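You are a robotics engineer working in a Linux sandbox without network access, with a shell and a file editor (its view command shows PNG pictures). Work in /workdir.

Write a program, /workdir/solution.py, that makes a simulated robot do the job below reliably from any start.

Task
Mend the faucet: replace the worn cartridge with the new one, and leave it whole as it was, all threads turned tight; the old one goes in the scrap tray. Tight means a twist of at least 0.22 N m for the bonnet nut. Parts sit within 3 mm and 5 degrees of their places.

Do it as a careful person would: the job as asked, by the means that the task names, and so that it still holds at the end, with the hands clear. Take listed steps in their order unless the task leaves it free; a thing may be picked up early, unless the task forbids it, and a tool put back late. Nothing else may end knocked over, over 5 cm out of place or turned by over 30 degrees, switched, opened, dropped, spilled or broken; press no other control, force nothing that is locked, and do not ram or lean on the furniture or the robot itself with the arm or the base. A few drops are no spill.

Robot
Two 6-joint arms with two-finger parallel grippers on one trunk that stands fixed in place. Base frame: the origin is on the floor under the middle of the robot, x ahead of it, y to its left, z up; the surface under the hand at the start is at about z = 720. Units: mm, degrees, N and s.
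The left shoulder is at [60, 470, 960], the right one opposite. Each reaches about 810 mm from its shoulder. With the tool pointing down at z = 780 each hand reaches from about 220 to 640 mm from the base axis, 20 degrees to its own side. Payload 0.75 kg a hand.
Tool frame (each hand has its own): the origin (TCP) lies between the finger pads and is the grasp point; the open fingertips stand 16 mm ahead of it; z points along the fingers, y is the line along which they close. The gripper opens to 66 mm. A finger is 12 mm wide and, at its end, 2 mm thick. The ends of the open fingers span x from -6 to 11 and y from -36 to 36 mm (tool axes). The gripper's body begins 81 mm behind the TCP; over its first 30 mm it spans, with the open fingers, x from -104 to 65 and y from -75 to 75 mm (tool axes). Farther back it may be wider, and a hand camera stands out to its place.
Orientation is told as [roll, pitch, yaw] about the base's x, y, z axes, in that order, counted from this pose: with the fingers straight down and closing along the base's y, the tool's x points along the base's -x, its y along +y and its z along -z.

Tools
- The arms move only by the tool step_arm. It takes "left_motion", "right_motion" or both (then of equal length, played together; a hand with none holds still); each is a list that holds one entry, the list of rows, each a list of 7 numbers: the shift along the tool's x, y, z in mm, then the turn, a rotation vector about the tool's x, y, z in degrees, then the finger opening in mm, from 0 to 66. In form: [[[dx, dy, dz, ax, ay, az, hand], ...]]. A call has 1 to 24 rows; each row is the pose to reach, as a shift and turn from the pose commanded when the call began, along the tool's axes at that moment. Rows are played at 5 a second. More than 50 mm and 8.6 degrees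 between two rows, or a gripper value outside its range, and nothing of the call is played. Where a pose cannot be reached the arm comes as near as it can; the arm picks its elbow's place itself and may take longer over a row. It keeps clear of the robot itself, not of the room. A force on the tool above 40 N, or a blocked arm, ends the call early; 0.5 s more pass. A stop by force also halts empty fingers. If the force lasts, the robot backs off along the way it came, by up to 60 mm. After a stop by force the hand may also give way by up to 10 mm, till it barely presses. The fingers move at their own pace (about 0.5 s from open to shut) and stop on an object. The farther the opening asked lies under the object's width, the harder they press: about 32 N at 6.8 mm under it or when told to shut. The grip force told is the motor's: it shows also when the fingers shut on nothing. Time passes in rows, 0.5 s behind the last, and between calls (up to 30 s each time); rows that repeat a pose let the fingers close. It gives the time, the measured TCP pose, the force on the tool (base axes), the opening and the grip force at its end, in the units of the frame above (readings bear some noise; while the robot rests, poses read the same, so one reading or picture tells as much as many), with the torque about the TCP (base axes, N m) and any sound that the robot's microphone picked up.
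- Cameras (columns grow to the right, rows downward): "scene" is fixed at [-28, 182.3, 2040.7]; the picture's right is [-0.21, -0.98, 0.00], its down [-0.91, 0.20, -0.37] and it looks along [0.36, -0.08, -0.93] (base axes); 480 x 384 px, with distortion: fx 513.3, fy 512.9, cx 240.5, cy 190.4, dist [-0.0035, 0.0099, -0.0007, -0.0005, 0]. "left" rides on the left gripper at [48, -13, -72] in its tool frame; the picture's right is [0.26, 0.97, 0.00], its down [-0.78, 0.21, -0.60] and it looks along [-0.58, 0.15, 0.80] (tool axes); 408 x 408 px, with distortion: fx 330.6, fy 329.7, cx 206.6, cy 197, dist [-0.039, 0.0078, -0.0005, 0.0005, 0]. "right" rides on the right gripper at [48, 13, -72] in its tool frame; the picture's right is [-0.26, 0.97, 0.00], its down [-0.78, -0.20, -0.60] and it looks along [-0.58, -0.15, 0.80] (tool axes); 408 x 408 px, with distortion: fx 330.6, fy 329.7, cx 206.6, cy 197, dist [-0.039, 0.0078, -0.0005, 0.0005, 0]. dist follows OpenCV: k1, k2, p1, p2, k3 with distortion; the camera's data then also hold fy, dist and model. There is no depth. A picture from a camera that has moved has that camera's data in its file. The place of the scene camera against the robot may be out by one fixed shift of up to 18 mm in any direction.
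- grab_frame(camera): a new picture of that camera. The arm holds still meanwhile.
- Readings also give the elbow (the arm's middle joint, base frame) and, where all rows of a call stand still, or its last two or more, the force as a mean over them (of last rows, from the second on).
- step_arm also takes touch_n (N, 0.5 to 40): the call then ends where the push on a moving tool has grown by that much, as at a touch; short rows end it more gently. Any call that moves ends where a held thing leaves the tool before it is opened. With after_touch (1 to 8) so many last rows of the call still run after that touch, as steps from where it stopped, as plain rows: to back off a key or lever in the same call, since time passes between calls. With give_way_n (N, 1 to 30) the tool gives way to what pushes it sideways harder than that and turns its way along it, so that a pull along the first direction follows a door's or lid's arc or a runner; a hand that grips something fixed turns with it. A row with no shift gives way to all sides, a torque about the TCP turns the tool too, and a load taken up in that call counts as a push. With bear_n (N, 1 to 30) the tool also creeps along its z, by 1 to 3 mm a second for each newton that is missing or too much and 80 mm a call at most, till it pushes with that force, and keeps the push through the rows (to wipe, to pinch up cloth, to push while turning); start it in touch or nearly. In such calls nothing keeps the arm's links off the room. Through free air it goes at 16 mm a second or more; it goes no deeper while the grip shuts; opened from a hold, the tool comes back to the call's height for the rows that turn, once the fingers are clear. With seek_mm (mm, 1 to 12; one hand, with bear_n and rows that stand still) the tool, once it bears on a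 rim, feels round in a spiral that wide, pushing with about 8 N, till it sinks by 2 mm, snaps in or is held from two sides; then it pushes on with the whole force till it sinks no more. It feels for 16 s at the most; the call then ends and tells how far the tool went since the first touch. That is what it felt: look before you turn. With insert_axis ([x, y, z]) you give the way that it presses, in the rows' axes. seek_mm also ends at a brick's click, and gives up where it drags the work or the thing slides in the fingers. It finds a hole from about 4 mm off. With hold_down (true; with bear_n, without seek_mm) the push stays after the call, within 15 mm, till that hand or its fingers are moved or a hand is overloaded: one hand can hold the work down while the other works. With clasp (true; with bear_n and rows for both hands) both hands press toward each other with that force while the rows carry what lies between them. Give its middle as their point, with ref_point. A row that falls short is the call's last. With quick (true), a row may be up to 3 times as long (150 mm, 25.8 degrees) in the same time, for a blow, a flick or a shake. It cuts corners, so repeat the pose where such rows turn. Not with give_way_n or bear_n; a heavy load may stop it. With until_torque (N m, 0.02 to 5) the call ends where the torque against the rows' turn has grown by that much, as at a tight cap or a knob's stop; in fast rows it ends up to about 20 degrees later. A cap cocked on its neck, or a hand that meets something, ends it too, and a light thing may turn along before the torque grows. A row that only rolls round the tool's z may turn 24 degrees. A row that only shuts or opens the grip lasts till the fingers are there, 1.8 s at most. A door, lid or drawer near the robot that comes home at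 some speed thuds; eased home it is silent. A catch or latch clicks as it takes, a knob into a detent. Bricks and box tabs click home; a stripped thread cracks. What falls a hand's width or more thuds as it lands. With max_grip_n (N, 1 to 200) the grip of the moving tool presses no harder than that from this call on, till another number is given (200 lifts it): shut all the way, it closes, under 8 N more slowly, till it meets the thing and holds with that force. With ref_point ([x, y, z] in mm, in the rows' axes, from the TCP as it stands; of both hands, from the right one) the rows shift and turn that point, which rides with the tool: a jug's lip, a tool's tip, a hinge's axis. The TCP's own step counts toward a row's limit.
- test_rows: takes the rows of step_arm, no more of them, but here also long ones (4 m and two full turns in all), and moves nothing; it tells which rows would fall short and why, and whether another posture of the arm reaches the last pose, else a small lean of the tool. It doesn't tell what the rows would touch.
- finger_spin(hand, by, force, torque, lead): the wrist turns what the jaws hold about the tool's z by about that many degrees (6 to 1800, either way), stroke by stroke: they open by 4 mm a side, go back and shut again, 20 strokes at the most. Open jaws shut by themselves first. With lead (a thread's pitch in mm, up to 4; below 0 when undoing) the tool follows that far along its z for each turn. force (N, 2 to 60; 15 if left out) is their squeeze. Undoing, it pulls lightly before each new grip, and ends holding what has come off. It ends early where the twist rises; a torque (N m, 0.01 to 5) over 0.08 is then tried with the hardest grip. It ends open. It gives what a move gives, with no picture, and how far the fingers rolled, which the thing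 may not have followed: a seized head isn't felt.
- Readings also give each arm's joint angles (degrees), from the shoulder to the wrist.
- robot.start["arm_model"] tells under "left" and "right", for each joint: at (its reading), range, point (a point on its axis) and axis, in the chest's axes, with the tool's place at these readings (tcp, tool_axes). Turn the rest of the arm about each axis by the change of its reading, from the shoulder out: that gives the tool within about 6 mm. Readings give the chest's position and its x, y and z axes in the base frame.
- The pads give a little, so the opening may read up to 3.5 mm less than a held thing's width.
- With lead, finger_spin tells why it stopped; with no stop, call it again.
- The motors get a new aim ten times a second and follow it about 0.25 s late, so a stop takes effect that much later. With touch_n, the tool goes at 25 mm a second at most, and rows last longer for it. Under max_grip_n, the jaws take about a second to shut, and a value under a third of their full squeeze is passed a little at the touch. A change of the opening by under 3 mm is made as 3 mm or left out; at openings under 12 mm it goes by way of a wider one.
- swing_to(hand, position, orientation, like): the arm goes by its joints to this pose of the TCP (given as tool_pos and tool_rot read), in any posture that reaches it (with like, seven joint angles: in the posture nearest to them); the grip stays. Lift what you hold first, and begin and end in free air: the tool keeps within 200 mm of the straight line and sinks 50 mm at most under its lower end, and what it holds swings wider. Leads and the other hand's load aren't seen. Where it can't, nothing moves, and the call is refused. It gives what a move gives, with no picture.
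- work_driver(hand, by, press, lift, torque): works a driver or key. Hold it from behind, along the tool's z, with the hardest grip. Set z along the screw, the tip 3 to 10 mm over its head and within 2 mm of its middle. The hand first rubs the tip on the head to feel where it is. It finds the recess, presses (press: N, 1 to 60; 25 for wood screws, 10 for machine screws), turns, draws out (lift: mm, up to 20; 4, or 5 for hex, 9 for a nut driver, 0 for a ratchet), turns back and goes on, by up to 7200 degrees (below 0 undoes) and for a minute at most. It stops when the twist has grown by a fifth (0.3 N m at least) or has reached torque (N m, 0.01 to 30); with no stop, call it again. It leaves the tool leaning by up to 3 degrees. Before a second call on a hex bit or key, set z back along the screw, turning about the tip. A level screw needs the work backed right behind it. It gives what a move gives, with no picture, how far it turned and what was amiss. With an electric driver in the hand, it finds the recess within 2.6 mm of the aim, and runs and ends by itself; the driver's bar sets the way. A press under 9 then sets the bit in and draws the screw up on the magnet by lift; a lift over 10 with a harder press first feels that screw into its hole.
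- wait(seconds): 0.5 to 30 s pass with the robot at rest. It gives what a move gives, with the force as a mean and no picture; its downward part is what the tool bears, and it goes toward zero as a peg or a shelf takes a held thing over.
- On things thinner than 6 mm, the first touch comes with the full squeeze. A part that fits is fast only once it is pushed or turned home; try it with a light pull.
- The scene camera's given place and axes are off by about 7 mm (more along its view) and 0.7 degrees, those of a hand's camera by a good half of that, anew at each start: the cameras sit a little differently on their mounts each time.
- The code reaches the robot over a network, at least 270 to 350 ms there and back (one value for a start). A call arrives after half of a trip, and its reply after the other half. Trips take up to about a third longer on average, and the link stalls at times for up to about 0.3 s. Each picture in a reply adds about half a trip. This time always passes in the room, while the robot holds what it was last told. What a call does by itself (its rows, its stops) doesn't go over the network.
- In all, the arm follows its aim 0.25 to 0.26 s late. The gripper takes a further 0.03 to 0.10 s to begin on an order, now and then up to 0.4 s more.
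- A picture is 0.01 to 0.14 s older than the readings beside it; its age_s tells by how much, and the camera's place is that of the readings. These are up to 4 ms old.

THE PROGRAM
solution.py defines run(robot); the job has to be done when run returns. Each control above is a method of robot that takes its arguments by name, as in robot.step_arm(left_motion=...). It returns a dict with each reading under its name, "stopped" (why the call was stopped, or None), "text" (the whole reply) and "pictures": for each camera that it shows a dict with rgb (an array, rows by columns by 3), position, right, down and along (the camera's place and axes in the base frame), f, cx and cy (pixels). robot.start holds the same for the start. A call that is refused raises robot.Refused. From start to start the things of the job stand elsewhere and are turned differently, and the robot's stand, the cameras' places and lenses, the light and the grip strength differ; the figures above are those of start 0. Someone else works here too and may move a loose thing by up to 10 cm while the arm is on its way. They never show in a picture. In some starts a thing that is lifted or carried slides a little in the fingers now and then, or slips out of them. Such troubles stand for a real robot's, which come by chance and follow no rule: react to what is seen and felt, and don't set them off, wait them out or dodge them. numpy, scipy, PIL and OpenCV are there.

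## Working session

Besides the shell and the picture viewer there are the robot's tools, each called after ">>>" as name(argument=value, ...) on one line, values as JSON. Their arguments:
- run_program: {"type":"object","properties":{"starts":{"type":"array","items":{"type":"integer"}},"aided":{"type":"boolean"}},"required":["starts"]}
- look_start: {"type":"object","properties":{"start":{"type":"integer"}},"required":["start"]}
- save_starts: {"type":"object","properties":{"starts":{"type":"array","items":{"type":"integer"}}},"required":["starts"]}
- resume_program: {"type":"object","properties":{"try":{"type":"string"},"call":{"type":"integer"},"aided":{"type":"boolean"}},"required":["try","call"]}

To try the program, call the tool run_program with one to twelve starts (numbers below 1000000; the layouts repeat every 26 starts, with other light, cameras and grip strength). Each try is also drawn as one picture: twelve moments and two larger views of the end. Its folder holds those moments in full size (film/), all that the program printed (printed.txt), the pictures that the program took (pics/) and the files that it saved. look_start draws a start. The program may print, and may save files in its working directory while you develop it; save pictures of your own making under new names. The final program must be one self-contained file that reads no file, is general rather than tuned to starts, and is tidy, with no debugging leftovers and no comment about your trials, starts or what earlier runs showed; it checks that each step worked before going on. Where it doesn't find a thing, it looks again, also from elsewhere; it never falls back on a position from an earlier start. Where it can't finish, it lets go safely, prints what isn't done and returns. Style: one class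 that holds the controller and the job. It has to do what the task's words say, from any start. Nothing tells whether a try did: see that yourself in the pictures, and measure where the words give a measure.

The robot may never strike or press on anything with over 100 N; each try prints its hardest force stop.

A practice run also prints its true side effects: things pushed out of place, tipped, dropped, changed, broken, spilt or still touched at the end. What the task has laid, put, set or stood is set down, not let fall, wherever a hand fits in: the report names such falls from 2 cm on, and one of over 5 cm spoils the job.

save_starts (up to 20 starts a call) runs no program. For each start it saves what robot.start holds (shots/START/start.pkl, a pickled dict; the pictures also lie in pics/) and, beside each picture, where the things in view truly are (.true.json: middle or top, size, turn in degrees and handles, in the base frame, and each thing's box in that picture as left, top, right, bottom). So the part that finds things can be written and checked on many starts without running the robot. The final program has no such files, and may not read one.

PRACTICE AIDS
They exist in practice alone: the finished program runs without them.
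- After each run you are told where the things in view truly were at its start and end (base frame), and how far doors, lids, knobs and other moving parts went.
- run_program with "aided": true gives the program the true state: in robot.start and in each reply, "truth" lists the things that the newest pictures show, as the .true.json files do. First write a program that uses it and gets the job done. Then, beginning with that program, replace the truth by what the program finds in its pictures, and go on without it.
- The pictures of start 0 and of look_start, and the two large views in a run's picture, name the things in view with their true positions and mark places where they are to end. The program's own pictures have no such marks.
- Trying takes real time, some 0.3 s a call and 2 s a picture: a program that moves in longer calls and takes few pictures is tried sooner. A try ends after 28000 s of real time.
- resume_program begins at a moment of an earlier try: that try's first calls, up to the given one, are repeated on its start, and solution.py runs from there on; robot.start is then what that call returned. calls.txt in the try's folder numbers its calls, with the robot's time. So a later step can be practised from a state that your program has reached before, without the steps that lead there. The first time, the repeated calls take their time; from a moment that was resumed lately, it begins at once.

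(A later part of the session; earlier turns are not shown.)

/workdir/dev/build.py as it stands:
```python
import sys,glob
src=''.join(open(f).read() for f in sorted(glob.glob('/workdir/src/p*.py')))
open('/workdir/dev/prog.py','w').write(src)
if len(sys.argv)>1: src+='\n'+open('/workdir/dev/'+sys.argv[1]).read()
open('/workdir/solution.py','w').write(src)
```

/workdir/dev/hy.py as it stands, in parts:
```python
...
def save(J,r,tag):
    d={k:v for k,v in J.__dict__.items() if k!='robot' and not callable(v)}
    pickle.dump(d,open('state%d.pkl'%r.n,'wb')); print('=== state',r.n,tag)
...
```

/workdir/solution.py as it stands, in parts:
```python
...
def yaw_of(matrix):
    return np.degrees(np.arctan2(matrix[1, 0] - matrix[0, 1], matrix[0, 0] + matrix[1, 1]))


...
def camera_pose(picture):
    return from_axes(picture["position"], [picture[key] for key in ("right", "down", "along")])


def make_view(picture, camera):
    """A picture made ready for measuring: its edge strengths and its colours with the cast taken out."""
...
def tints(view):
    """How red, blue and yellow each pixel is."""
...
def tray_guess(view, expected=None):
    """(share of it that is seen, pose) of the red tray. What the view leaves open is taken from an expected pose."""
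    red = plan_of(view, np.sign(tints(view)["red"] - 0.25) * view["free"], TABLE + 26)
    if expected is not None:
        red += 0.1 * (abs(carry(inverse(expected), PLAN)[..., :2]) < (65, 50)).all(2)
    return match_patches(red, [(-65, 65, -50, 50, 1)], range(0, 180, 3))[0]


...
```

```bash
cd /workdir; sed -n 1700,1960p dev/cand_v5.py
```

```text
            if not self.draw(arm, off[2, 3] - true_tool(arm)[2, 3], 1 if name == "nut" else 6):
                raise RuntimeError("the %s does not come off" % NAMES[name])
            self.fitted.remove(name)
            self.glide(arm, raised(off, headroom(name) - PARTS[name]["entry"] - 4))
        else:
            self.rise(arm, 60 if height > TABLE + 80 else 30)
        before = arm.hold
        self.check_hold(arm)
        sunk = (true_tool(arm) @ (before - arm.hold))[2, 3]
        if sunk > 4:
            self.rise(arm, int(sunk) + 4)
        return arm, way.goal

    def hand_over(self, giver):
        """Pass the held part to the other hand, which takes it the right way up. Gives that arm."""
        name, taker = giver.held, self.partner(giver)
        meeting = self.meeting(giver, name, giver.hold, giver.width, 8)
        if meeting is None:
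            raise RuntimeError("the other hand can't take the %s as it is held" % NAMES[name])
        giving, taking, grasp, width = meeting
        self.travel(giver, giving)
        self.check_hold(giver)
        self.travel(taker, taking)
        expected = true_tool(giver) @ giver.hold
        fit = find_part(self.look(taker), name, expected, (5, 5, 5, 3, 3, PARTS[name]["vague"]), 35, ())
        if fit is None:
            raise RuntimeError("the %s is not seen in the other hand" % NAMES[name])
        self.places[name], tool = fit["pose"], turned_like(name, fit["pose"], expected) @ grasp
        try:
            self.reach(taker, tool, -tool[:3, 2])
            self.grip(taker, name, tool, width)
        finally:
            idle = giver if taker.held else taker
            self.let_go(idle)
            self.glide(idle, true_tool(idle) @ pose(-70 * UP))
        return taker

    def hover_for(self, arm, goal):
        """Carry the held part to above its goal and check the hold. Gives the pose that the part is to have."""
        for _ in range(3):
            landing = self.landing(arm, arm.held, goal, arm.hold, MARGINS[:3])
            if landing is None:
                raise RuntimeError("the %s can't be put in place as it is held" % NAMES[arm.held])
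            hold = arm.hold
            self.travel(arm, landing[1])
            self.check_hold(arm)
            if norm(between(hold, arm.hold)) < 6:
                break
        return landing[0]

    def set_down(self, arm, place, doubt=8):
        """Lower the held part, the last bit by feel, till it rests at a place; let go and draw back."""
        tool = place @ inverse(arm.hold)
        fingertips = carry(tool, hand_points(arm.hand, arm.width))[:, 2].min()
        self.glide(arm, raised(tool, doubt + max(0, TABLE - fingertips)))
        self.bear(arm, raised(tool, -20), 3)
        self.let_go(arm)
        self.rise(arm, 50)

    def put(self, arm, goal):
        """Set the held part down on the table or in the tray, and see that it is there."""
        name, place = arm.held, self.hover_for(arm, goal)
        for _ in range(3 if goal == "tray" else 0):
            expected = self.places["tray"]
            self.find(arm, "tray")
            place = self.hover_for(arm, goal)
            if norm((self.places["tray"] - expected)[:3, 3]) < 30:
                break
        self.set_down(arm, place)
        self.find(arm, name)

    def enter(self, arm, place):
        """Feel for the opening with light pecks, each a little to another side. Gives the tool's pose at the seat."""
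        entry = PARTS[arm.held]["entry"]
        for ring, angle in [(0, 0)] + [(ring, angle) for ring in (1.2, 2.4) for angle in (0, 120, 240, 60, 180, 300)]:
            tool = pose(carry(upright((0, 0, 0), angle), (ring, 0, 0))) @ place @ inverse(arm.hold)
            self.glide(arm, raised(tool, entry + 5))
            self.settle(arm, raised(tool, entry + 5), 0.6)
            if self.bear(arm, raised(tool, entry - 8), 4) < 3.5:
                return tool
            self.glide(arm, raised(tool, entry + 8))
            self.check_hold(arm)
        raise RuntimeError("the %s does not find its way in" % NAMES[arm.held])

    def press_home(self, arm, name):
        """Press on a part of the faucet with the fingertips."""
        height, opening = PARTS[name]["top"]
        yaw = yaw_of(true_tool(arm) @ FINGERS_DOWN)
        tool = upright(self.seat(name)[:3, 3] + (height + 16) * UP, yaw) @ FINGERS_DOWN
        over = raised(tool, self.places[name][2, 3] - self.seat(name)[2, 3] + 7)
        self.glide(arm, raised(over, 12))
        self.set_jaws(arm, opening)
        self.glide(arm, over)
        self.settle(arm, over, 0.8)
        self.bear(arm, raised(tool, -5), 30)
        self.rise(arm, 25)
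        self.set_jaws(arm, OPEN)

    def fit(self, arm):
        """Put the held part on its seat in the faucet, and see that it sits there."""
        name, snaps, place = arm.held, self.snaps, self.hover_for(arm, "faucet")
        tool = self.enter(arm, place)
        self.fitted.append(name)
        self.places[name] = place
        self.bear(arm, raised(tool, -3 if name == "new" else -8), 3 if name == "nut" else 24)
        self.let_go(arm)
        if name == "nut":
            self.tighten(arm, upright(place[:3, 3] + NUT_GRIP, yaw_of(tool @ FINGERS_DOWN)) @ FINGERS_DOWN)
        self.rise(arm, 45)
        for presses in range(3):
            if presses:
                self.press_home(arm, name)
            if self.gauge(self.look(arm), name) < 2.5 and (presses or self.snaps > snaps or name not in SNAPPING):
                return
            if name == "nut":
                break
        raise RuntimeError("the %s does not go home" % NAMES[name])

    # ------------------------------------------------------------ the nut

    def sweep(self, arm, tool):
        """How far the hand can roll from a pose round the nut, back and clockwise."""
        q, ends = joints_for(arm, tool, arm.q), []
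        for way in (-1, 1):
            angle, step = 0, np.eye(6)[5] * np.sign(arm.axes[5] @ arm.home[:3, 2])
            while abs((q + step * (angle + 10 * way))[5]) < 160 and self.clear(
                    arm, [q + step * (angle + 10 * way)], 10, but=("faucet", *self.fitted)):
                angle += 10 * way
            ends.append(angle)
        return ends

    def regrip(self, arm, tool, angle):
        """Let go of the nut, roll the open hand to an angle, and take the nut again."""
        if arm.held:
            self.let_go(arm)
        rolled = tool @ pose(turn=angle * UP)
        q = joints_for(arm, tool, arm.q if abs(between(true_tool(arm), tool)[5]) < 90 else None)
        self.roll(arm, (q[5] - arm.q[5]) * np.sign(arm.axes[5] @ arm.home[:3, 2]) + angle, 20)
        self.settle(arm, rolled, 1)
        self.grip(arm, "nut", rolled, NUT_WIDTH)

    def unscrew(self, arm, tool):
        """Turn the nut back stroke by stroke till it is off its thread; end holding it."""
        tool = raised(tool, 1)
        back, forth = self.sweep(arm, tool)
        for _ in range(0, 1260, min(forth - back, 330)):
            self.regrip(arm, tool, forth)
            self.roll(arm, -min(forth - back, 330), 14)
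        self.regrip(arm, tool, 0)

    def nip_up(self, arm):
        """Turn the nut on by small steps while it resists. Tells whether it is tight by then."""
        readings = []
        for _ in range(16):
            self.roll(arm, 1.5, 2)
            readings.append(arm.twist)
            if min(readings[-2:]) > TIGHT or (len(readings) > 3 and max(readings[-3:]) < 0.17):
                break
        return min(readings[-2:]) > TIGHT

    def tighten(self, arm, tool):
        """Turn the nut down stroke by stroke till it is tight."""
        tool = raised(tool, 1)
        back, forth = self.sweep(arm, tool)
        turned = 0
        while turned < 2200:
            self.regrip(arm, tool, back)
            start = arm.q[5]
            while (stroke := min(forth - back - 15 - abs(arm.q[5] - start), 70)) > 10 and turned < 2200:
                before = arm.q[5]
                free = self.roll(arm, stroke, 7 if turned < 700 else 3, until_torque=0.14) and arm.twist < 0.2
                if not free and self.nip_up(arm):
                    self.let_go(arm)
                    return
                turned += max(abs(arm.q[5] - before), 20)
        raise RuntimeError("the bonnet nut does not come tight")

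    # ------------------------------------------------------------ the job

    def free_hands(self):
        """After a mishap: set down what a hand still carries, open the hands and draw them back."""
        for arm in self.arms:
            if arm.held and arm.held not in self.fitted:
                self.rise(arm, 25)
                with suppress(RuntimeError):
                    self.check_hold(arm)
                landings = (self.landing(arm, arm.held, goal, arm.hold, MARGINS[:5]) for goal in ("table", "aside"))
                place, hover = next(filter(None, landings), (None, None))
                if place is None:
                    raise RuntimeError("there is no place to set the %s down" % NAMES[arm.held])
                self.travel(arm, hover)
                self.set_down(arm, place, 28)
            elif true_tool(arm)[2, 3] < TABLE + 220 or arm.opening < OPEN:
                self.let_go(arm)
                self.rise(arm, 45)

    def laid(self, name, goal):
        """Whether a part lies in the tray, or stands on the table, as the goal asks."""
        place = self.places[name]
        in_tray = (abs(middle_of(name, inverse(self.places["tray"]) @ place) - 25 * UP) < (52, 37, 25)).all()
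        standing = tilt_of(place) < 1 and place[2, 3] < TABLE + 22
        return goal == ("tray" if in_tray else "table" if standing else None)

    def bring(self, name, goal):
        """Move a part toward its goal. Tells whether it is there, and not just on the table for a new grip."""
        if self.laid(name, goal):
            return True
        try:
            arm, step = self.pick(name, goal)
        except RuntimeError:
            if name in self.places and name not in self.fitted + [arm.held for arm in self.arms]:
                self.mislay(name, self.places[name])
            raise
        if step == "faucet":
            self.fit(arm)
        elif step == "hand":
            self.put(self.hand_over(arm), "table")
        else:
            self.put(arm, step)
        return step == "faucet" or self.laid(name, goal)

    def persist(self, step, *arguments):
        """Repeat a step till it tells that it is done. After a mishap the hands are freed, then the grip is varied."""
        mishaps, upset = 0, False
        for _ in range(10):
            self.variant = max(0, mishaps - 1)
            try:
                if upset:
                    self.free_hands()
                upset = False
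                if not all(self.seek(name) for name in list(self.lost)):
                    return False
                if step(*arguments):
                    return True
            except Exception as mishap:
                print("Mishap:", mishap)
                mishaps, upset = mishaps + 1, True
        return False

    def withdraw(self):
        self.free_hands()
        for arm in self.arms:
            self.park(arm)
        return True

    def work(self):
        steps = list(STEPS)
        if self.persist(self.survey):
            while steps and self.persist(self.bring, *steps[0]):
                steps.pop(0)
        for name, goal in steps:
            print("Not done: the %s is not brought to the %s." % (NAMES[name], goal))
        self.lost.clear()
        if not self.persist(self.withdraw):
            print("Not done: the hands are not clear.")
        elif not steps:
            print("The faucet is mended, and the worn cartridge is in the scrap tray.")


def run(robot):
    FaucetRepair(robot).work()
```

```bash
cd /workdir/dev; export PYTHONPATH=.:$PYTHONPATH; python build.py; cd ..; cmp solution.py dev/cand_v5.py && echo same; tail -4 solution.py; grep -n "open(\|truth\|pickle" solution.py; python -m pyflakes solution.py 2>&1 | head; awk 'length>120' solution.py | wc -l; ls runs | sed 's/.*start//' | sort -n | uniq | tr '\n' ' '
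```

```text
same


def run(robot):
    FaucetRepair(robot).work()
python3.13: No module named pyflakes
0
0 1 2 3 4 5 6 7 8 9 10 11 12 13 14 15 16 17 18 19 20 21 22 23 24 25 26 27 28 29 30 31 32 33 34 35 36 37 40 41 42 43 44 45 46 47 48 49 50 51 52 53 54 55 56 57 58 59 60 61 62 63 64 65 66 67 68 69 70 71 72 73 74 75 76 77 78 79 80 81 82 83 84 85 86 87 108 109 
```

>>> run_program(starts=[88,89,90,91,92,93,94,95,96,97,98,99])

```text
start 88: the program ran to its end; ended at 832 s after 411 calls; force stops 0; side effects: none; picture: runs/056_start88/film.png
truly, at the start (base frame, mm): new cartridge middle [454.0, 21.0, 758.0], turned -160.0 degrees; trim dome middle [403.0, 120.0, 856.0], turned -45.0 degrees; faucet lever middle [381.0, 98.0, 892.0], turned -45.0 degrees; scrap tray top [601.0, -92.0, 724.0], turned -45.0 degrees; faucet leaflet middle [587.0, 395.0, 853.0], turned -28.0 degrees
truly, at the end (base frame, mm): trim dome middle [403.0, 120.0, 856.0], turned -45.0 degrees; faucet lever middle [381.0, 99.0, 892.0], turned -45.0 degrees; worn cartridge middle [575.0, -80.0, 763.0], turned -54.0 degrees; scrap tray top [601.0, -92.0, 724.0], turned -45.0 degrees; faucet leaflet middle [587.0, 395.0, 853.0], turned -28.0 degrees
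The faucet is mended, and the worn cartridge is in the scrap tray.

start 89: the program ran to its end; ended at 822 s after 417 calls; force stops 0; side effects: none; picture: runs/056_start89/film.png
truly, at the start (base frame, mm): new cartridge middle [264.0, 71.0, 758.0], turned -70.0 degrees; trim dome middle [403.0, 120.0, 856.0], turned -45.0 degrees; faucet lever middle [381.0, 98.0, 892.0], turned -45.0 degrees; scrap tray top [601.0, -92.0, 724.0], turned -45.0 degrees; scrap tray middle [601.0, -92.0, 734.0], turned -45.0 degrees; faucet leaflet middle [637.0, 337.0, 853.0], turned -41.0 degrees
truly, at the end (base frame, mm): trim dome middle [403.0, 120.0, 856.0], turned -45.0 degrees; faucet lever middle [381.0, 99.0, 892.0], turned -47.0 degrees; worn cartridge middle [601.0, -89.0, 763.0], turned 35.0 degrees; scrap tray top [601.0, -92.0, 724.0], turned -45.0 degrees
The faucet is mended, and the worn cartridge is in the scrap tray.

start 90: the program ran to its end; ended at 1091 s after 542 calls; force stops 0; side effects: none; picture: runs/056_start90/film.png
truly, at the start (base frame, mm): new cartridge middle [330.0, 126.0, 758.0], turned -162.0 degrees; trim dome middle [470.0, 100.0, 856.0], turned -90.0 degrees; faucet lever middle [439.0, 100.0, 892.0], turned -90.0 degrees; scrap tray top [454.0, -89.0, 724.0], turned 155.0 degrees; scrap tray middle [454.0, -89.0, 734.0], turned 155.0 degrees
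truly, at the end (base frame, mm): bonnet nut middle [543.0, 474.0, 731.0], turned 10.0 degrees; faucet lever middle [490.0, 335.0, 739.0], turned -108.0 degrees; worn cartridge middle [495.0, 252.0, 759.0], turned 153.0 degrees
Mishap: the scrap tray is not to be seen
Mishap: the scrap tray is not to be seen
Mishap: the scrap tray is not to be seen
Mishap: the worn cartridge has slipped out of the fingers
Mishap: the scrap tray is not to be seen
Mishap: the scrap tray is not to be seen
Mishap: the scrap tray is not to be seen
Mishap: the scrap tray is not to be seen
Mishap: the scrap tray is not to be seen
Mishap: the scrap tray is not to be seen
Not done: the worn cartridge is not brought to the tray.
Not done: the new cartridge is not brought to the faucet.
Not done: the bonnet nut is not brought to the faucet.
Not done: the dome is not brought to the faucet.
Not done: the lever is not brought to the faucet.

start 91: the program ran to its end; ended at 848 s after 405 calls; force stops 0; side effects: none; picture: runs/056_start91/film.png
truly, at the start (base frame, mm): new cartridge middle [281.0, 121.0, 758.0], turned 164.0 degrees; trim dome middle [403.0, 191.0, 856.0], turned -45.0 degrees; faucet lever middle [381.0, 169.0, 892.0], turned -45.0 degrees; scrap tray top [514.0, -64.0, 724.0], turned 16.0 degrees; scrap tray middle [514.0, -64.0, 734.0], turned 16.0 degrees
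truly, at the end (base frame, mm): trim dome middle [403.0, 191.0, 856.0], turned -45.0 degrees; faucet lever middle [381.0, 169.0, 892.0], turned -45.0 degrees; worn cartridge middle [489.0, -73.0, 763.0], turned -49.0 degrees; scrap tray top [514.0, -64.0, 724.0], turned 16.0 degrees
The faucet is mended, and the worn cartridge is in the scrap tray.

start 92: the program ran to its end; ended at 922 s after 443 calls; force stops 1, the hardest at 44 N; side effects: none; picture: runs/056_start92/film.png
truly, at the start (base frame, mm): new cartridge middle [352.0, -69.0, 758.0], turned -129.0 degrees; trim dome middle [520.0, 150.0, 856.0], turned -90.0 degrees; faucet lever middle [489.0, 150.0, 892.0], turned -90.0 degrees; scrap tray top [510.0, -140.0, 724.0], turned -90.0 degrees; scrap tray middle [510.0, -140.0, 734.0], turned -90.0 degrees
truly, at the end (base frame, mm): trim dome middle [520.0, 150.0, 856.0], turned -91.0 degrees; faucet lever middle [489.0, 150.0, 892.0], turned -91.0 degrees; worn cartridge middle [513.0, -139.0, 763.0], turned -55.0 degrees; scrap tray top [510.0, -140.0, 724.0], turned -90.0 degrees
The faucet is mended, and the worn cartridge is in the scrap tray.

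start 93: the program ran to its end; ended at 976 s after 445 calls; force stops 0; side effects: none; picture: runs/056_start93/film.png
truly, at the start (base frame, mm): new cartridge middle [428.0, 8.0, 758.0], turned -117.0 degrees; trim dome middle [474.0, 191.0, 856.0], turned -45.0 degrees; faucet lever middle [452.0, 169.0, 892.0], turned -45.0 degrees; scrap tray top [576.0, -50.0, 724.0], turned 38.0 degrees; scrap tray middle [576.0, -50.0, 734.0], turned 38.0 degrees; faucet leaflet middle [700.0, 358.0, 853.0], turned -31.0 degrees
truly, at the end (base frame, mm): trim dome middle [474.0, 191.0, 856.0], turned -45.0 degrees; faucet lever middle [452.0, 170.0, 892.0], turned -46.0 degrees; worn cartridge middle [568.0, -40.0, 763.0], turned 142.0 degrees; scrap tray top [576.0, -50.0, 724.0], turned 38.0 degrees
Mishap: the worn cartridge can't be put in place as it is held
The faucet is mended, and the worn cartridge is in the scrap tray.

start 94: the program ran to its end; ended at 867 s after 427 calls; force stops 0; side effects: none; picture: runs/056_start94/film.png
truly, at the start (base frame, mm): new cartridge middle [578.0, 89.0, 758.0], turned -58.0 degrees; trim dome middle [403.0, 120.0, 856.0], turned -45.0 degrees; faucet lever middle [381.0, 98.0, 892.0], turned -45.0 degrees; scrap tray top [601.0, -92.0, 724.0], turned -45.0 degrees; faucet leaflet middle [641.0, 292.0, 853.0], turned -31.0 degrees
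truly, at the end (base frame, mm): trim dome middle [403.0, 120.0, 856.0], turned -45.0 degrees; faucet lever middle [381.0, 98.0, 892.0], turned -45.0 degrees; worn cartridge middle [594.0, -102.0, 763.0], turned -56.0 degrees
The faucet is mended, and the worn cartridge is in the scrap tray.

start 95: the program ran to its end; ended at 1035 s after 479 calls; force stops 1, the hardest at 40 N; side effects: none; picture: runs/056_start95/film.png
truly, at the start (base frame, mm): new cartridge middle [529.0, -51.0, 758.0], turned -147.0 degrees; trim dome middle [420.0, 50.0, 856.0], turned -90.0 degrees; faucet lever middle [389.0, 50.0, 892.0], turned -90.0 degrees; scrap tray top [313.0, -153.0, 724.0], turned -17.0 degrees; scrap tray middle [313.0, -153.0, 734.0], turned -17.0 degrees
truly, at the end (base frame, mm): trim dome middle [420.0, 50.0, 856.0], turned -99.0 degrees; faucet lever middle [389.0, 50.0, 892.0], turned -90.0 degrees; worn cartridge middle [262.0, -161.0, 750.0], turned 132.0 degrees; scrap tray top [313.0, -153.0, 724.0], turned -17.0 degrees
Mishap: the worn cartridge has slipped out of the fingers
Mishap: the worn cartridge has slipped out of the fingers
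The faucet is mended, and the worn cartridge is in the scrap tray.

start 96: the program ran to its end; ended at 944 s after 464 calls; force stops 1, the hardest at 40 N; side effects: none; picture: runs/056_start96/film.png
truly, at the start (base frame, mm): new cartridge middle [417.0, -48.0, 758.0], turned -73.0 degrees; trim dome middle [403.0, 120.0, 856.0], turned -45.0 degrees; faucet lever middle [381.0, 98.0, 892.0], turned -45.0 degrees; scrap tray top [601.0, -92.0, 724.0], turned -45.0 degrees; faucet leaflet middle [671.0, 234.0, 853.0], turned -63.0 degrees; scrap tray middle [601.0, -92.0, 734.0], turned -45.0 degrees
truly, at the end (base frame, mm): trim dome middle [403.0, 120.0, 856.0], turned -45.0 degrees; faucet lever middle [381.0, 99.0, 892.0], turned -46.0 degrees; worn cartridge middle [583.0, -74.0, 763.0], turned -53.0 degrees; scrap tray top [601.0, -92.0, 724.0], turned -45.0 degrees
Mishap: the worn cartridge can't be put in place as it is held
The faucet is mended, and the worn cartridge is in the scrap tray.

start 97: the program ran to its end; ended at 824 s after 407 calls; force stops 0; side effects: none; picture: runs/056_start97/film.png
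truly, at the start (base frame, mm): new cartridge middle [307.0, -8.0, 758.0], turned 52.0 degrees; trim dome middle [403.0, 120.0, 856.0], turned -45.0 degrees; faucet lever middle [381.0, 98.0, 892.0], turned -45.0 degrees; scrap tray top [480.0, -79.0, 724.0], turned -140.0 degrees; scrap tray middle [480.0, -79.0, 734.0], turned -140.0 degrees; faucet leaflet middle [606.0, 391.0, 853.0], turned -49.0 degrees
truly, at the end (base frame, mm): trim dome middle [403.0, 120.0, 856.0], turned -55.0 degrees; faucet lever middle [382.0, 98.0, 892.0], turned -44.0 degrees; worn cartridge middle [475.0, -83.0, 763.0], turned -47.0 degrees; faucet leaflet middle [606.0, 391.0, 853.0], turned -49.0 degrees
The faucet is mended, and the worn cartridge is in the scrap tray.

start 98: the program ran to its end; ended at 865 s after 408 calls; force stops 0; side effects: none; picture: runs/056_start98/film.png
truly, at the start (base frame, mm): new cartridge middle [350.0, 32.0, 758.0], turned 79.0 degrees; trim dome middle [403.0, 120.0, 856.0], turned -45.0 degrees; faucet lever middle [381.0, 98.0, 892.0], turned -45.0 degrees; scrap tray top [601.0, -92.0, 724.0], turned -45.0 degrees
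truly, at the end (base frame, mm): trim dome middle [403.0, 120.0, 856.0], turned -50.0 degrees; faucet lever middle [381.0, 98.0, 892.0], turned -45.0 degrees; worn cartridge middle [593.0, -101.0, 763.0], turned -57.0 degrees
The faucet is mended, and the worn cartridge is in the scrap tray.

start 99: the program ran to its end; ended at 889 s after 450 calls; force stops 0; side effects: none; picture: runs/056_start99/film.png
truly, at the start (base frame, mm): new cartridge middle [348.0, -58.0, 758.0], turned -48.0 degrees; trim dome middle [520.0, 150.0, 856.0], turned -90.0 degrees; faucet lever middle [489.0, 150.0, 892.0], turned -90.0 degrees; scrap tray top [491.0, -31.0, 724.0], turned -174.0 degrees; scrap tray middle [491.0, -31.0, 734.0], turned -174.0 degrees
truly, at the end (base frame, mm): trim dome middle [520.0, 150.0, 856.0], turned -92.0 degrees; faucet lever middle [489.0, 150.0, 892.0], turned -91.0 degrees; worn cartridge middle [491.0, -28.0, 763.0], turned 46.0 degrees
The faucet is mended, and the worn cartridge is in the scrap tray.
```

View /workdir/runs/056_start90/film.png

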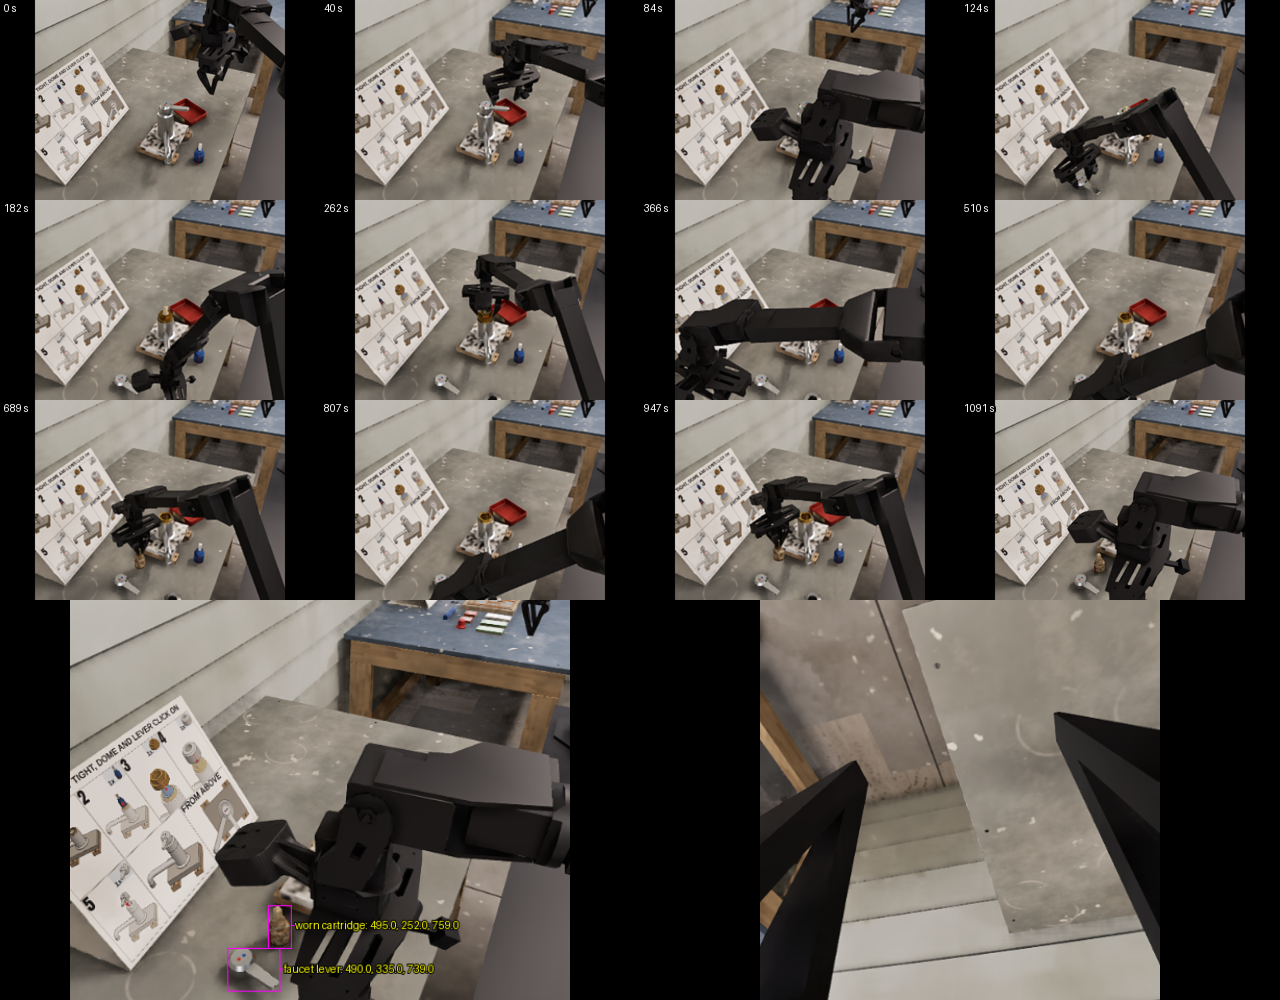

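View /workdir/runs/056_start95/film.png

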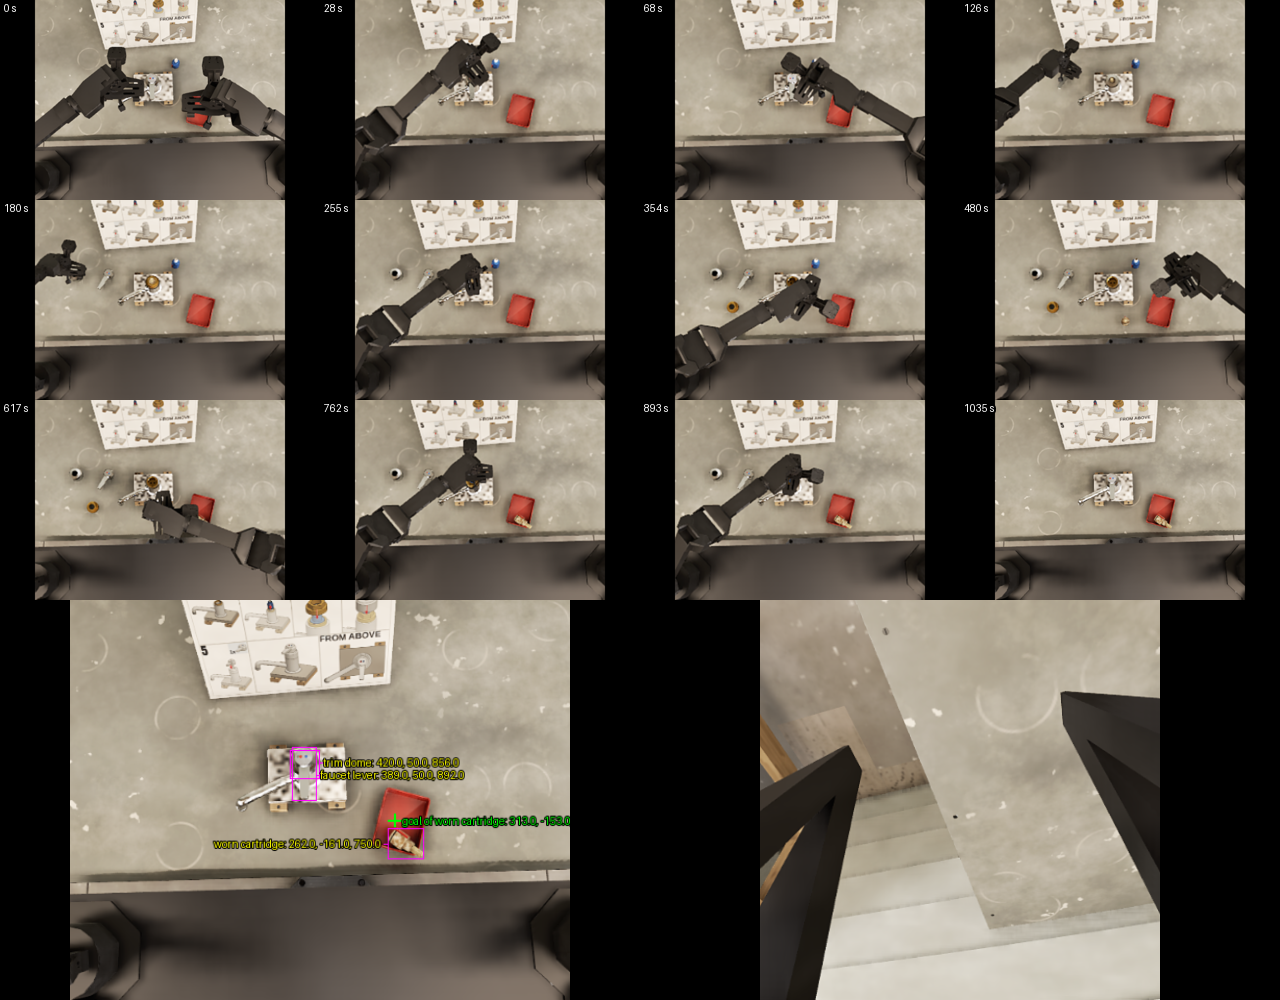

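```bash
cd /workdir; ls runs/056_start90; ls runs/056_start90/pics | grep png | tr '\n' ' '; sed -n 1200,1380p solution.py
```

```text
calls.txt
film
film.png
pics
printed.txt
solution.py
000_left.png 000_right.png 000_scene.png 006_scene.png 008_left.png 012_left.png 016_left.png 020_left.png 022_left.png 028_right.png 031_right.png 035_right.png 038_right.png 044_left.png 059_left.png 063_left.png 076_left.png 079_left.png 096_left.png 099_left.png 116_left.png 120_left.png 166_left.png 169_left.png 181_left.png 184_left.png 202_left.png 206_left.png 207_left.png 210_left.png 213_left.png 216_left.png 218_left.png 240_left.png 245_left.png 249_left.png 250_left.png 254_left.png 256_left.png 259_left.png 261_left.png 282_left.png 287_left.png 292_left.png 293_left.png 297_left.png 299_left.png 302_left.png 304_left.png 323_left.png 334_scene.png 337_left.png 340_left.png 341_left.png 346_left.png 347_left.png 351_left.png 357_left.png 363_left.png 364_left.png 367_left.png 369_left.png 372_left.png 374_left.png 393_left.png 398_left.png 404_left.png 406_left.png 407_left.png 409_left.png 411_left.png 414_left.png 416_left.png 434_left.png 439_left.png 443_left.png 444_left.png 448_left.png 450_left.png 453_left.png 455_left.png 475_left.png 480_left.png 485_left.png 486_left.png 489_left.png 491_left.png 495_left.png 497_left.png 515_left.png 520_left.png 525_left.png 526_left.png 529_left.png 531_left.png 534_left.png 536_left.png 557_left.png 562_left.png 567_left.png 568_left.png 571_left.png 573_left.png 577_left.png 579_left.png         """Take the arm to these joint angles, over whatever stands in the way, with an idle other one drawn back."""
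        if not self.partner(arm).held and not np.allclose(goal, self.berth(arm)):
            self.park(self.partner(arm))
        for pace in (1, 0.5, 0.3):
            self.anchor(arm)
            arm.trim = np.zeros(6)
            corners = self.route(arm, goal)
            legs = [leg for a, b in zip(corners, corners[1:]) if a is not b for leg in paced(arm, a, b, pace)]
            if all(self.follow(arm, leg) for leg in legs):
                return
        raise RuntimeError("the %s arm is stopped on its way" % arm.hand)

    def berth(self, arm):
        """The joints that draw an arm back in front of its shoulder, out of the way and out of the picture."""
        return joints_for(arm, upright(arm.shoulder + (200, 0.05 * arm.shoulder[1], 100)) @ FINGERS_DOWN)

    def park(self, arm):
        if abs(self.berth(arm) - arm.q).max() > 8:
            self.travel(arm, self.berth(arm))

    # ------------------------------------------------------------ seeing

    def scene(self):
        picture = self.robot.grab_frame(camera="scene")["pictures"]["scene"]
        return make_view(picture, camera_pose(picture))

    def look(self, arm, fingers=False):
        """A view from a hand's camera. It can also serve to measure where the camera sits on the hand."""
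        picture = self.robot.grab_frame(camera=arm.hand)["pictures"][arm.hand]
        arm.q = fused(arm, arm.q, camera_pose(picture) @ inverse(arm.mount))
        tool = true_tool(arm)
        view = make_view(picture, tool @ nudged(arm.mount, arm.error[12:]))
        if fingers:
            fit = locate(view, [(finger_shape(arm.width), np.eye(4))], tool, np.array([4, 4, 5, .4, .4, .4]), 28, 40)
            if fit["support"] > 0.5:
                tool = fit["pose"]
                arm.sightings.append(sighting(view, fit, None))
        mask_fingers(view, tool, arm.width)
        return view

    def face(self, arm, point, distance, side, lean=0):
        """Bring a hand's camera to where it sees a point from a distance and a side. Tells whether it can."""
        line = np.array([0.31, -0.31, 0.9] if arm.held else [0, -0.25, 0.97])
        tool = upright(point, bearing(point - arm.shoulder) + side) @ FINGERS_DOWN
        tool = tool @ pose(-carry(arm.mount, line * distance))
        for angle in range(lean, 61, 5):
            q = joints_for(arm, tipped(arm, tool, point, angle))
            if q is not None and self.clear(arm, [q], 25):
                with suppress(RuntimeError):
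                    self.travel(arm, q)
                    return True
                break
        return False

    def seat(self, name):
        return raised(self.places["faucet"], PARTS[name]["seat"])

    def put_faucet(self, place):
        self.places["faucet"] = place
        self.places.update({name: self.seat(name) for name in self.fitted})

    def calibrate(self, arm, free=False):
        """Find the arm's errors from all its sightings. The faucet's place is found with them if it is free."""
        def faucet(values):
            return self.places["faucet"] @ upright((*values[:2], RIM), values[2])

        def misfit(values):
            error = values[:18]
            mount = nudged(arm.mount, error[12:])
            parts = [error / ARM_ERROR, values[18:] / (40 if free else 0.01)]
            for q, seen, weight in arm.sightings:
                wanted = ALONE if q is None else inverse(true_tool(arm, q, error)) @ faucet(values[18:])
                off = weight @ between(mount @ seen, wanted)
                parts.append(off / (1 + off @ off / 400) ** 0.25)
            return np.concatenate(parts)

        values = least_squares(misfit, np.r_[arm.error, 0, 0, 0], x_scale=np.r_[ARM_ERROR, 3, 3, 1]).x
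        arm.error = values[:18]
        if free:
            self.put_faucet(raised(faucet(values[18:]), -RIM))

    def sight_faucet(self, arm, view):
        """Find the faucet in a view by the lever's dots and its outline, and note it for the arm's calibration."""
        group = [(SHAPES["faucet"], pose(-RIM * UP))]
        group += [(SHAPES[name], pose((PARTS[name]["seat"] - RIM) * UP)) for name in self.fitted if name != "nut"]
        blockers = [(SHAPES["nut"], self.seat("nut"))] if self.fitted[-1:] == ["nut"] else []
        known = sum(q is not None for q, _, _ in arm.sightings)
        guesses = [raised(self.places["faucet"], RIM)] if known else []
        if "lever" in self.fitted:
            top = PARTS["lever"]["seat"]
            guesses += [raised(lever, RIM - top) for lever in lever_dots(view, TABLE + top + 28.8)[:2]]
        for guess in guesses:
            spread = np.array([8, 8, 8, 3.5, 3.5, 4])
            fit = locate(view, group, guess, spread / (1 + known), 16, 400 // (1 + known), blockers)
            if fit["support"] > 0.45 and fit["shown"] > 0.4:
                fit = refine(view, group, fit["pose"], fit["pose"], 3 * spread, blockers)
                arm.sightings.append(sighting(view, fit, arm.q))
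                return fit["pose"]
        return None

    def learn_arm(self, arm, views):
        """Look at the faucet from several sides to learn how the arm and its camera are truly built."""
        seen = 0
        for view in views:
            if self.face(arm, self.places["faucet"][:3, 3] + RIM * UP, *view):
                if self.sight_faucet(arm, self.look(arm, fingers=True)) is not None:
                    self.calibrate(arm, arm is self.main)
                    seen += 1
        if seen < 2 or all(q is not None for q, _, _ in arm.sightings):
            raise RuntimeError("the %s hand's camera does not see enough of the faucet" % arm.hand)

    def find_faucet(self, scene):
        """Look from high up where the scene suggests the faucet, till a hand's camera sees it."""
        guesses = [place for _, place in faucet_guesses(scene)
                   if min(norm((place[:3, 3] - arm.shoulder)[:2]) for arm in self.arms) < REACH + 40]
        for place, (distance, side) in itertools.product(guesses, ((280, 0), (300, 60), (300, -60))):
            self.put_faucet(place)
            self.main = arm = self.nearest(place[:3, 3])
            if self.face(arm, place[:3, 3] + RIM * UP, distance, side):
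                rim = self.sight_faucet(arm, self.look(arm, fingers=True))
                if rim is not None:
                    self.put_faucet(upright((*rim[:2, 3], TABLE), yaw_of(rim)))
                    self.calibrate(arm, True)
                    return
        raise RuntimeError("the faucet is not to be seen")

    def find_leaflet(self, scene):
        score, leaflet = leaflet_guess(scene, self.places["faucet"] @ upright((-205, 0, 0), 180), (120, 240), 36)
        if score > 0.35:
            self.places["leaflet"] = leaflet

    def measure_leaflet(self):
        """Find the leaflet more exactly with a hand's camera, if one gets near it."""
        foot = upright(self.places["leaflet"][:3, 3], yaw_of(self.places["leaflet"]))
        arm = self.nearest(foot[:3, 3])
        if self.face(arm, foot[:3, 3], 330, 0):
            score, leaflet = leaflet_guess(self.look(arm), foot, (36, 36), 7)
            if score > 0.2:
                self.places["leaflet"] = leaflet

    def survey(self):
        """Find the things, and calibrate both arms on the faucet."""
        for arm in self.arms:
            arm.sightings, arm.error = [], np.zeros(18)
            self.park(arm)
        self.first_scene = scene = self.scene()
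        self.find_faucet(scene)
        self.find_leaflet(scene)
        self.places.update(wall=self.places["faucet"], tray=tray_guess(scene)[1],
                           new=tinted_spots(scene, "blue", TABLE + 25)[0][1])
        self.learn_arm(self.main, ((220, 80), (220, -80), (260, 0, 20), (190, 0)))
        self.learn_arm(self.partner(self.main), ((260, 0, 20), (220, 70, 20), (220, -70, 20), (200, 0, 20)))
        return True

    def blockers(self, *but):
        """The faucet and the parts on it, which may hide things."""
        return [(SHAPES[name], self.places[name]) for name in ["faucet", *self.fitted] if name not in but]

    def scan(self, arm, name):
        """A view for finding a loose thing, without the other things, the leaflet's drawings and what is held."""
        view = self.look(arm)
        mask_edges(view, self.blockers())
        for solid in self.solids(name, "faucet", "table", "trunk", "leaflet", "wall", *self.fitted):
            mask_edges(view, [solid])
        if "leaflet" in self.places:
            sheet = project(view, carry(self.places["leaflet"], grid(range(25, 303, 20), range(-200, 201, 20))))
            mask(view, sheet[(abs(sheet - view["centre"]) < 1.3 * view["focus"]).all(1)])
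        if arm.held:
            mask(view, project(view, body_of(arm.held, true_tool(arm) @ arm.hold)))
        return view

    def sight(self, arm, name):
        """Look for a loose thing from where the arm is, and note its place. Tells whether it is seen."""
        view, expected, blockers = self.scan(arm, name), self.places[name], self.blockers()
        if name == "tray":
            share, place = tray_guess(view, expected)
            self.places[name] = place if share > 0.3 else expected
            return share > 0.3
        if sample(view["free"], project(view, body_of(name, expected))).mean() < 0.1:
            return False
        standing, turn = tilt_of(expected) < 20 and expected[2, 3] < TABLE + 22, PARTS[name]["vague"]
```

```bash
cd /workdir; cat > /tmp/m.py <<'E'
import sys,json,numpy as np,cv2
from PIL import Image
sys.path.insert(0,'/workdir')
import solution as S
d='/workdir/runs/056_start90/pics/'
def load(n):
    j=json.load(open(d+n+'.json')); j['rgb']=np.array(Image.open(d+n+'.png').convert('RGB'))
    return j
names=['006_scene','206_left','207_left','210_left','213_left','216_left']
top=[];bot=[]
for n in names:
    p=load(n); v=S.make_view(p,S.camera_pose(p))
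    sh,pl=S.tray_guess(v)
    print(n,round(sh,2),pl[:3,3].round(),round(S.yaw_of(pl)), np.round(p['position']))
    top.append(cv2.resize(p['rgb'],(300,300))); r=S.tints(v)['red']
    bot.append(cv2.resize(np.dstack([np.uint8(255*(r>0.25)),np.uint8(255*r.clip(0,1)),np.uint8(0*r)]),(300,300)))
Image.fromarray(np.vstack([np.hstack(top),np.hstack(bot)])).save('/tmp/m90.png')
E
python /tmp/m.py; sed -n 200,222p runs/056_start90/calls.txt | cut -c1-150
```

```text
006_scene 0.0 [350. 536. 720.] 0 [ 170.  745. 1451.]
206_left 0.0 [370. 364. 720.] 12 [305. 513. 918.]
207_left 0.0 [606. 332. 720.] 177 [305. 513. 918.]
210_left 0.0 [582. 288. 720.] 174 [315. 417. 993.]
213_left 0.0 [382. 332. 720.] 21 [ 481.  481. 1026.]
216_left 0.0 [ 514. -388.  720.] 159 [ 202.  552. 1030.]
200 406.7 s step_arm
201 409.3 s step_arm
202 411.3 s step_arm
203 411.6 s grab_frame
204 414.2 s step_arm
205 416.3 s step_arm
206 417.9 s step_arm
207 420.2 s step_arm
208 420.6 s grab_frame
209 422.8 s step_arm
210 426.6 s step_arm
211 428.5 s step_arm
212 428.8 s grab_frame
213 429.5 s grab_frame
214 431.8 s step_arm
215 434.3 s step_arm
216 434.6 s grab_frame
217 439.7 s step_arm
218 440.1 s grab_frame
219 445.2 s step_arm
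220 449.9 s step_arm
221 450.2 s grab_frame
222 452.9 s step_arm
```

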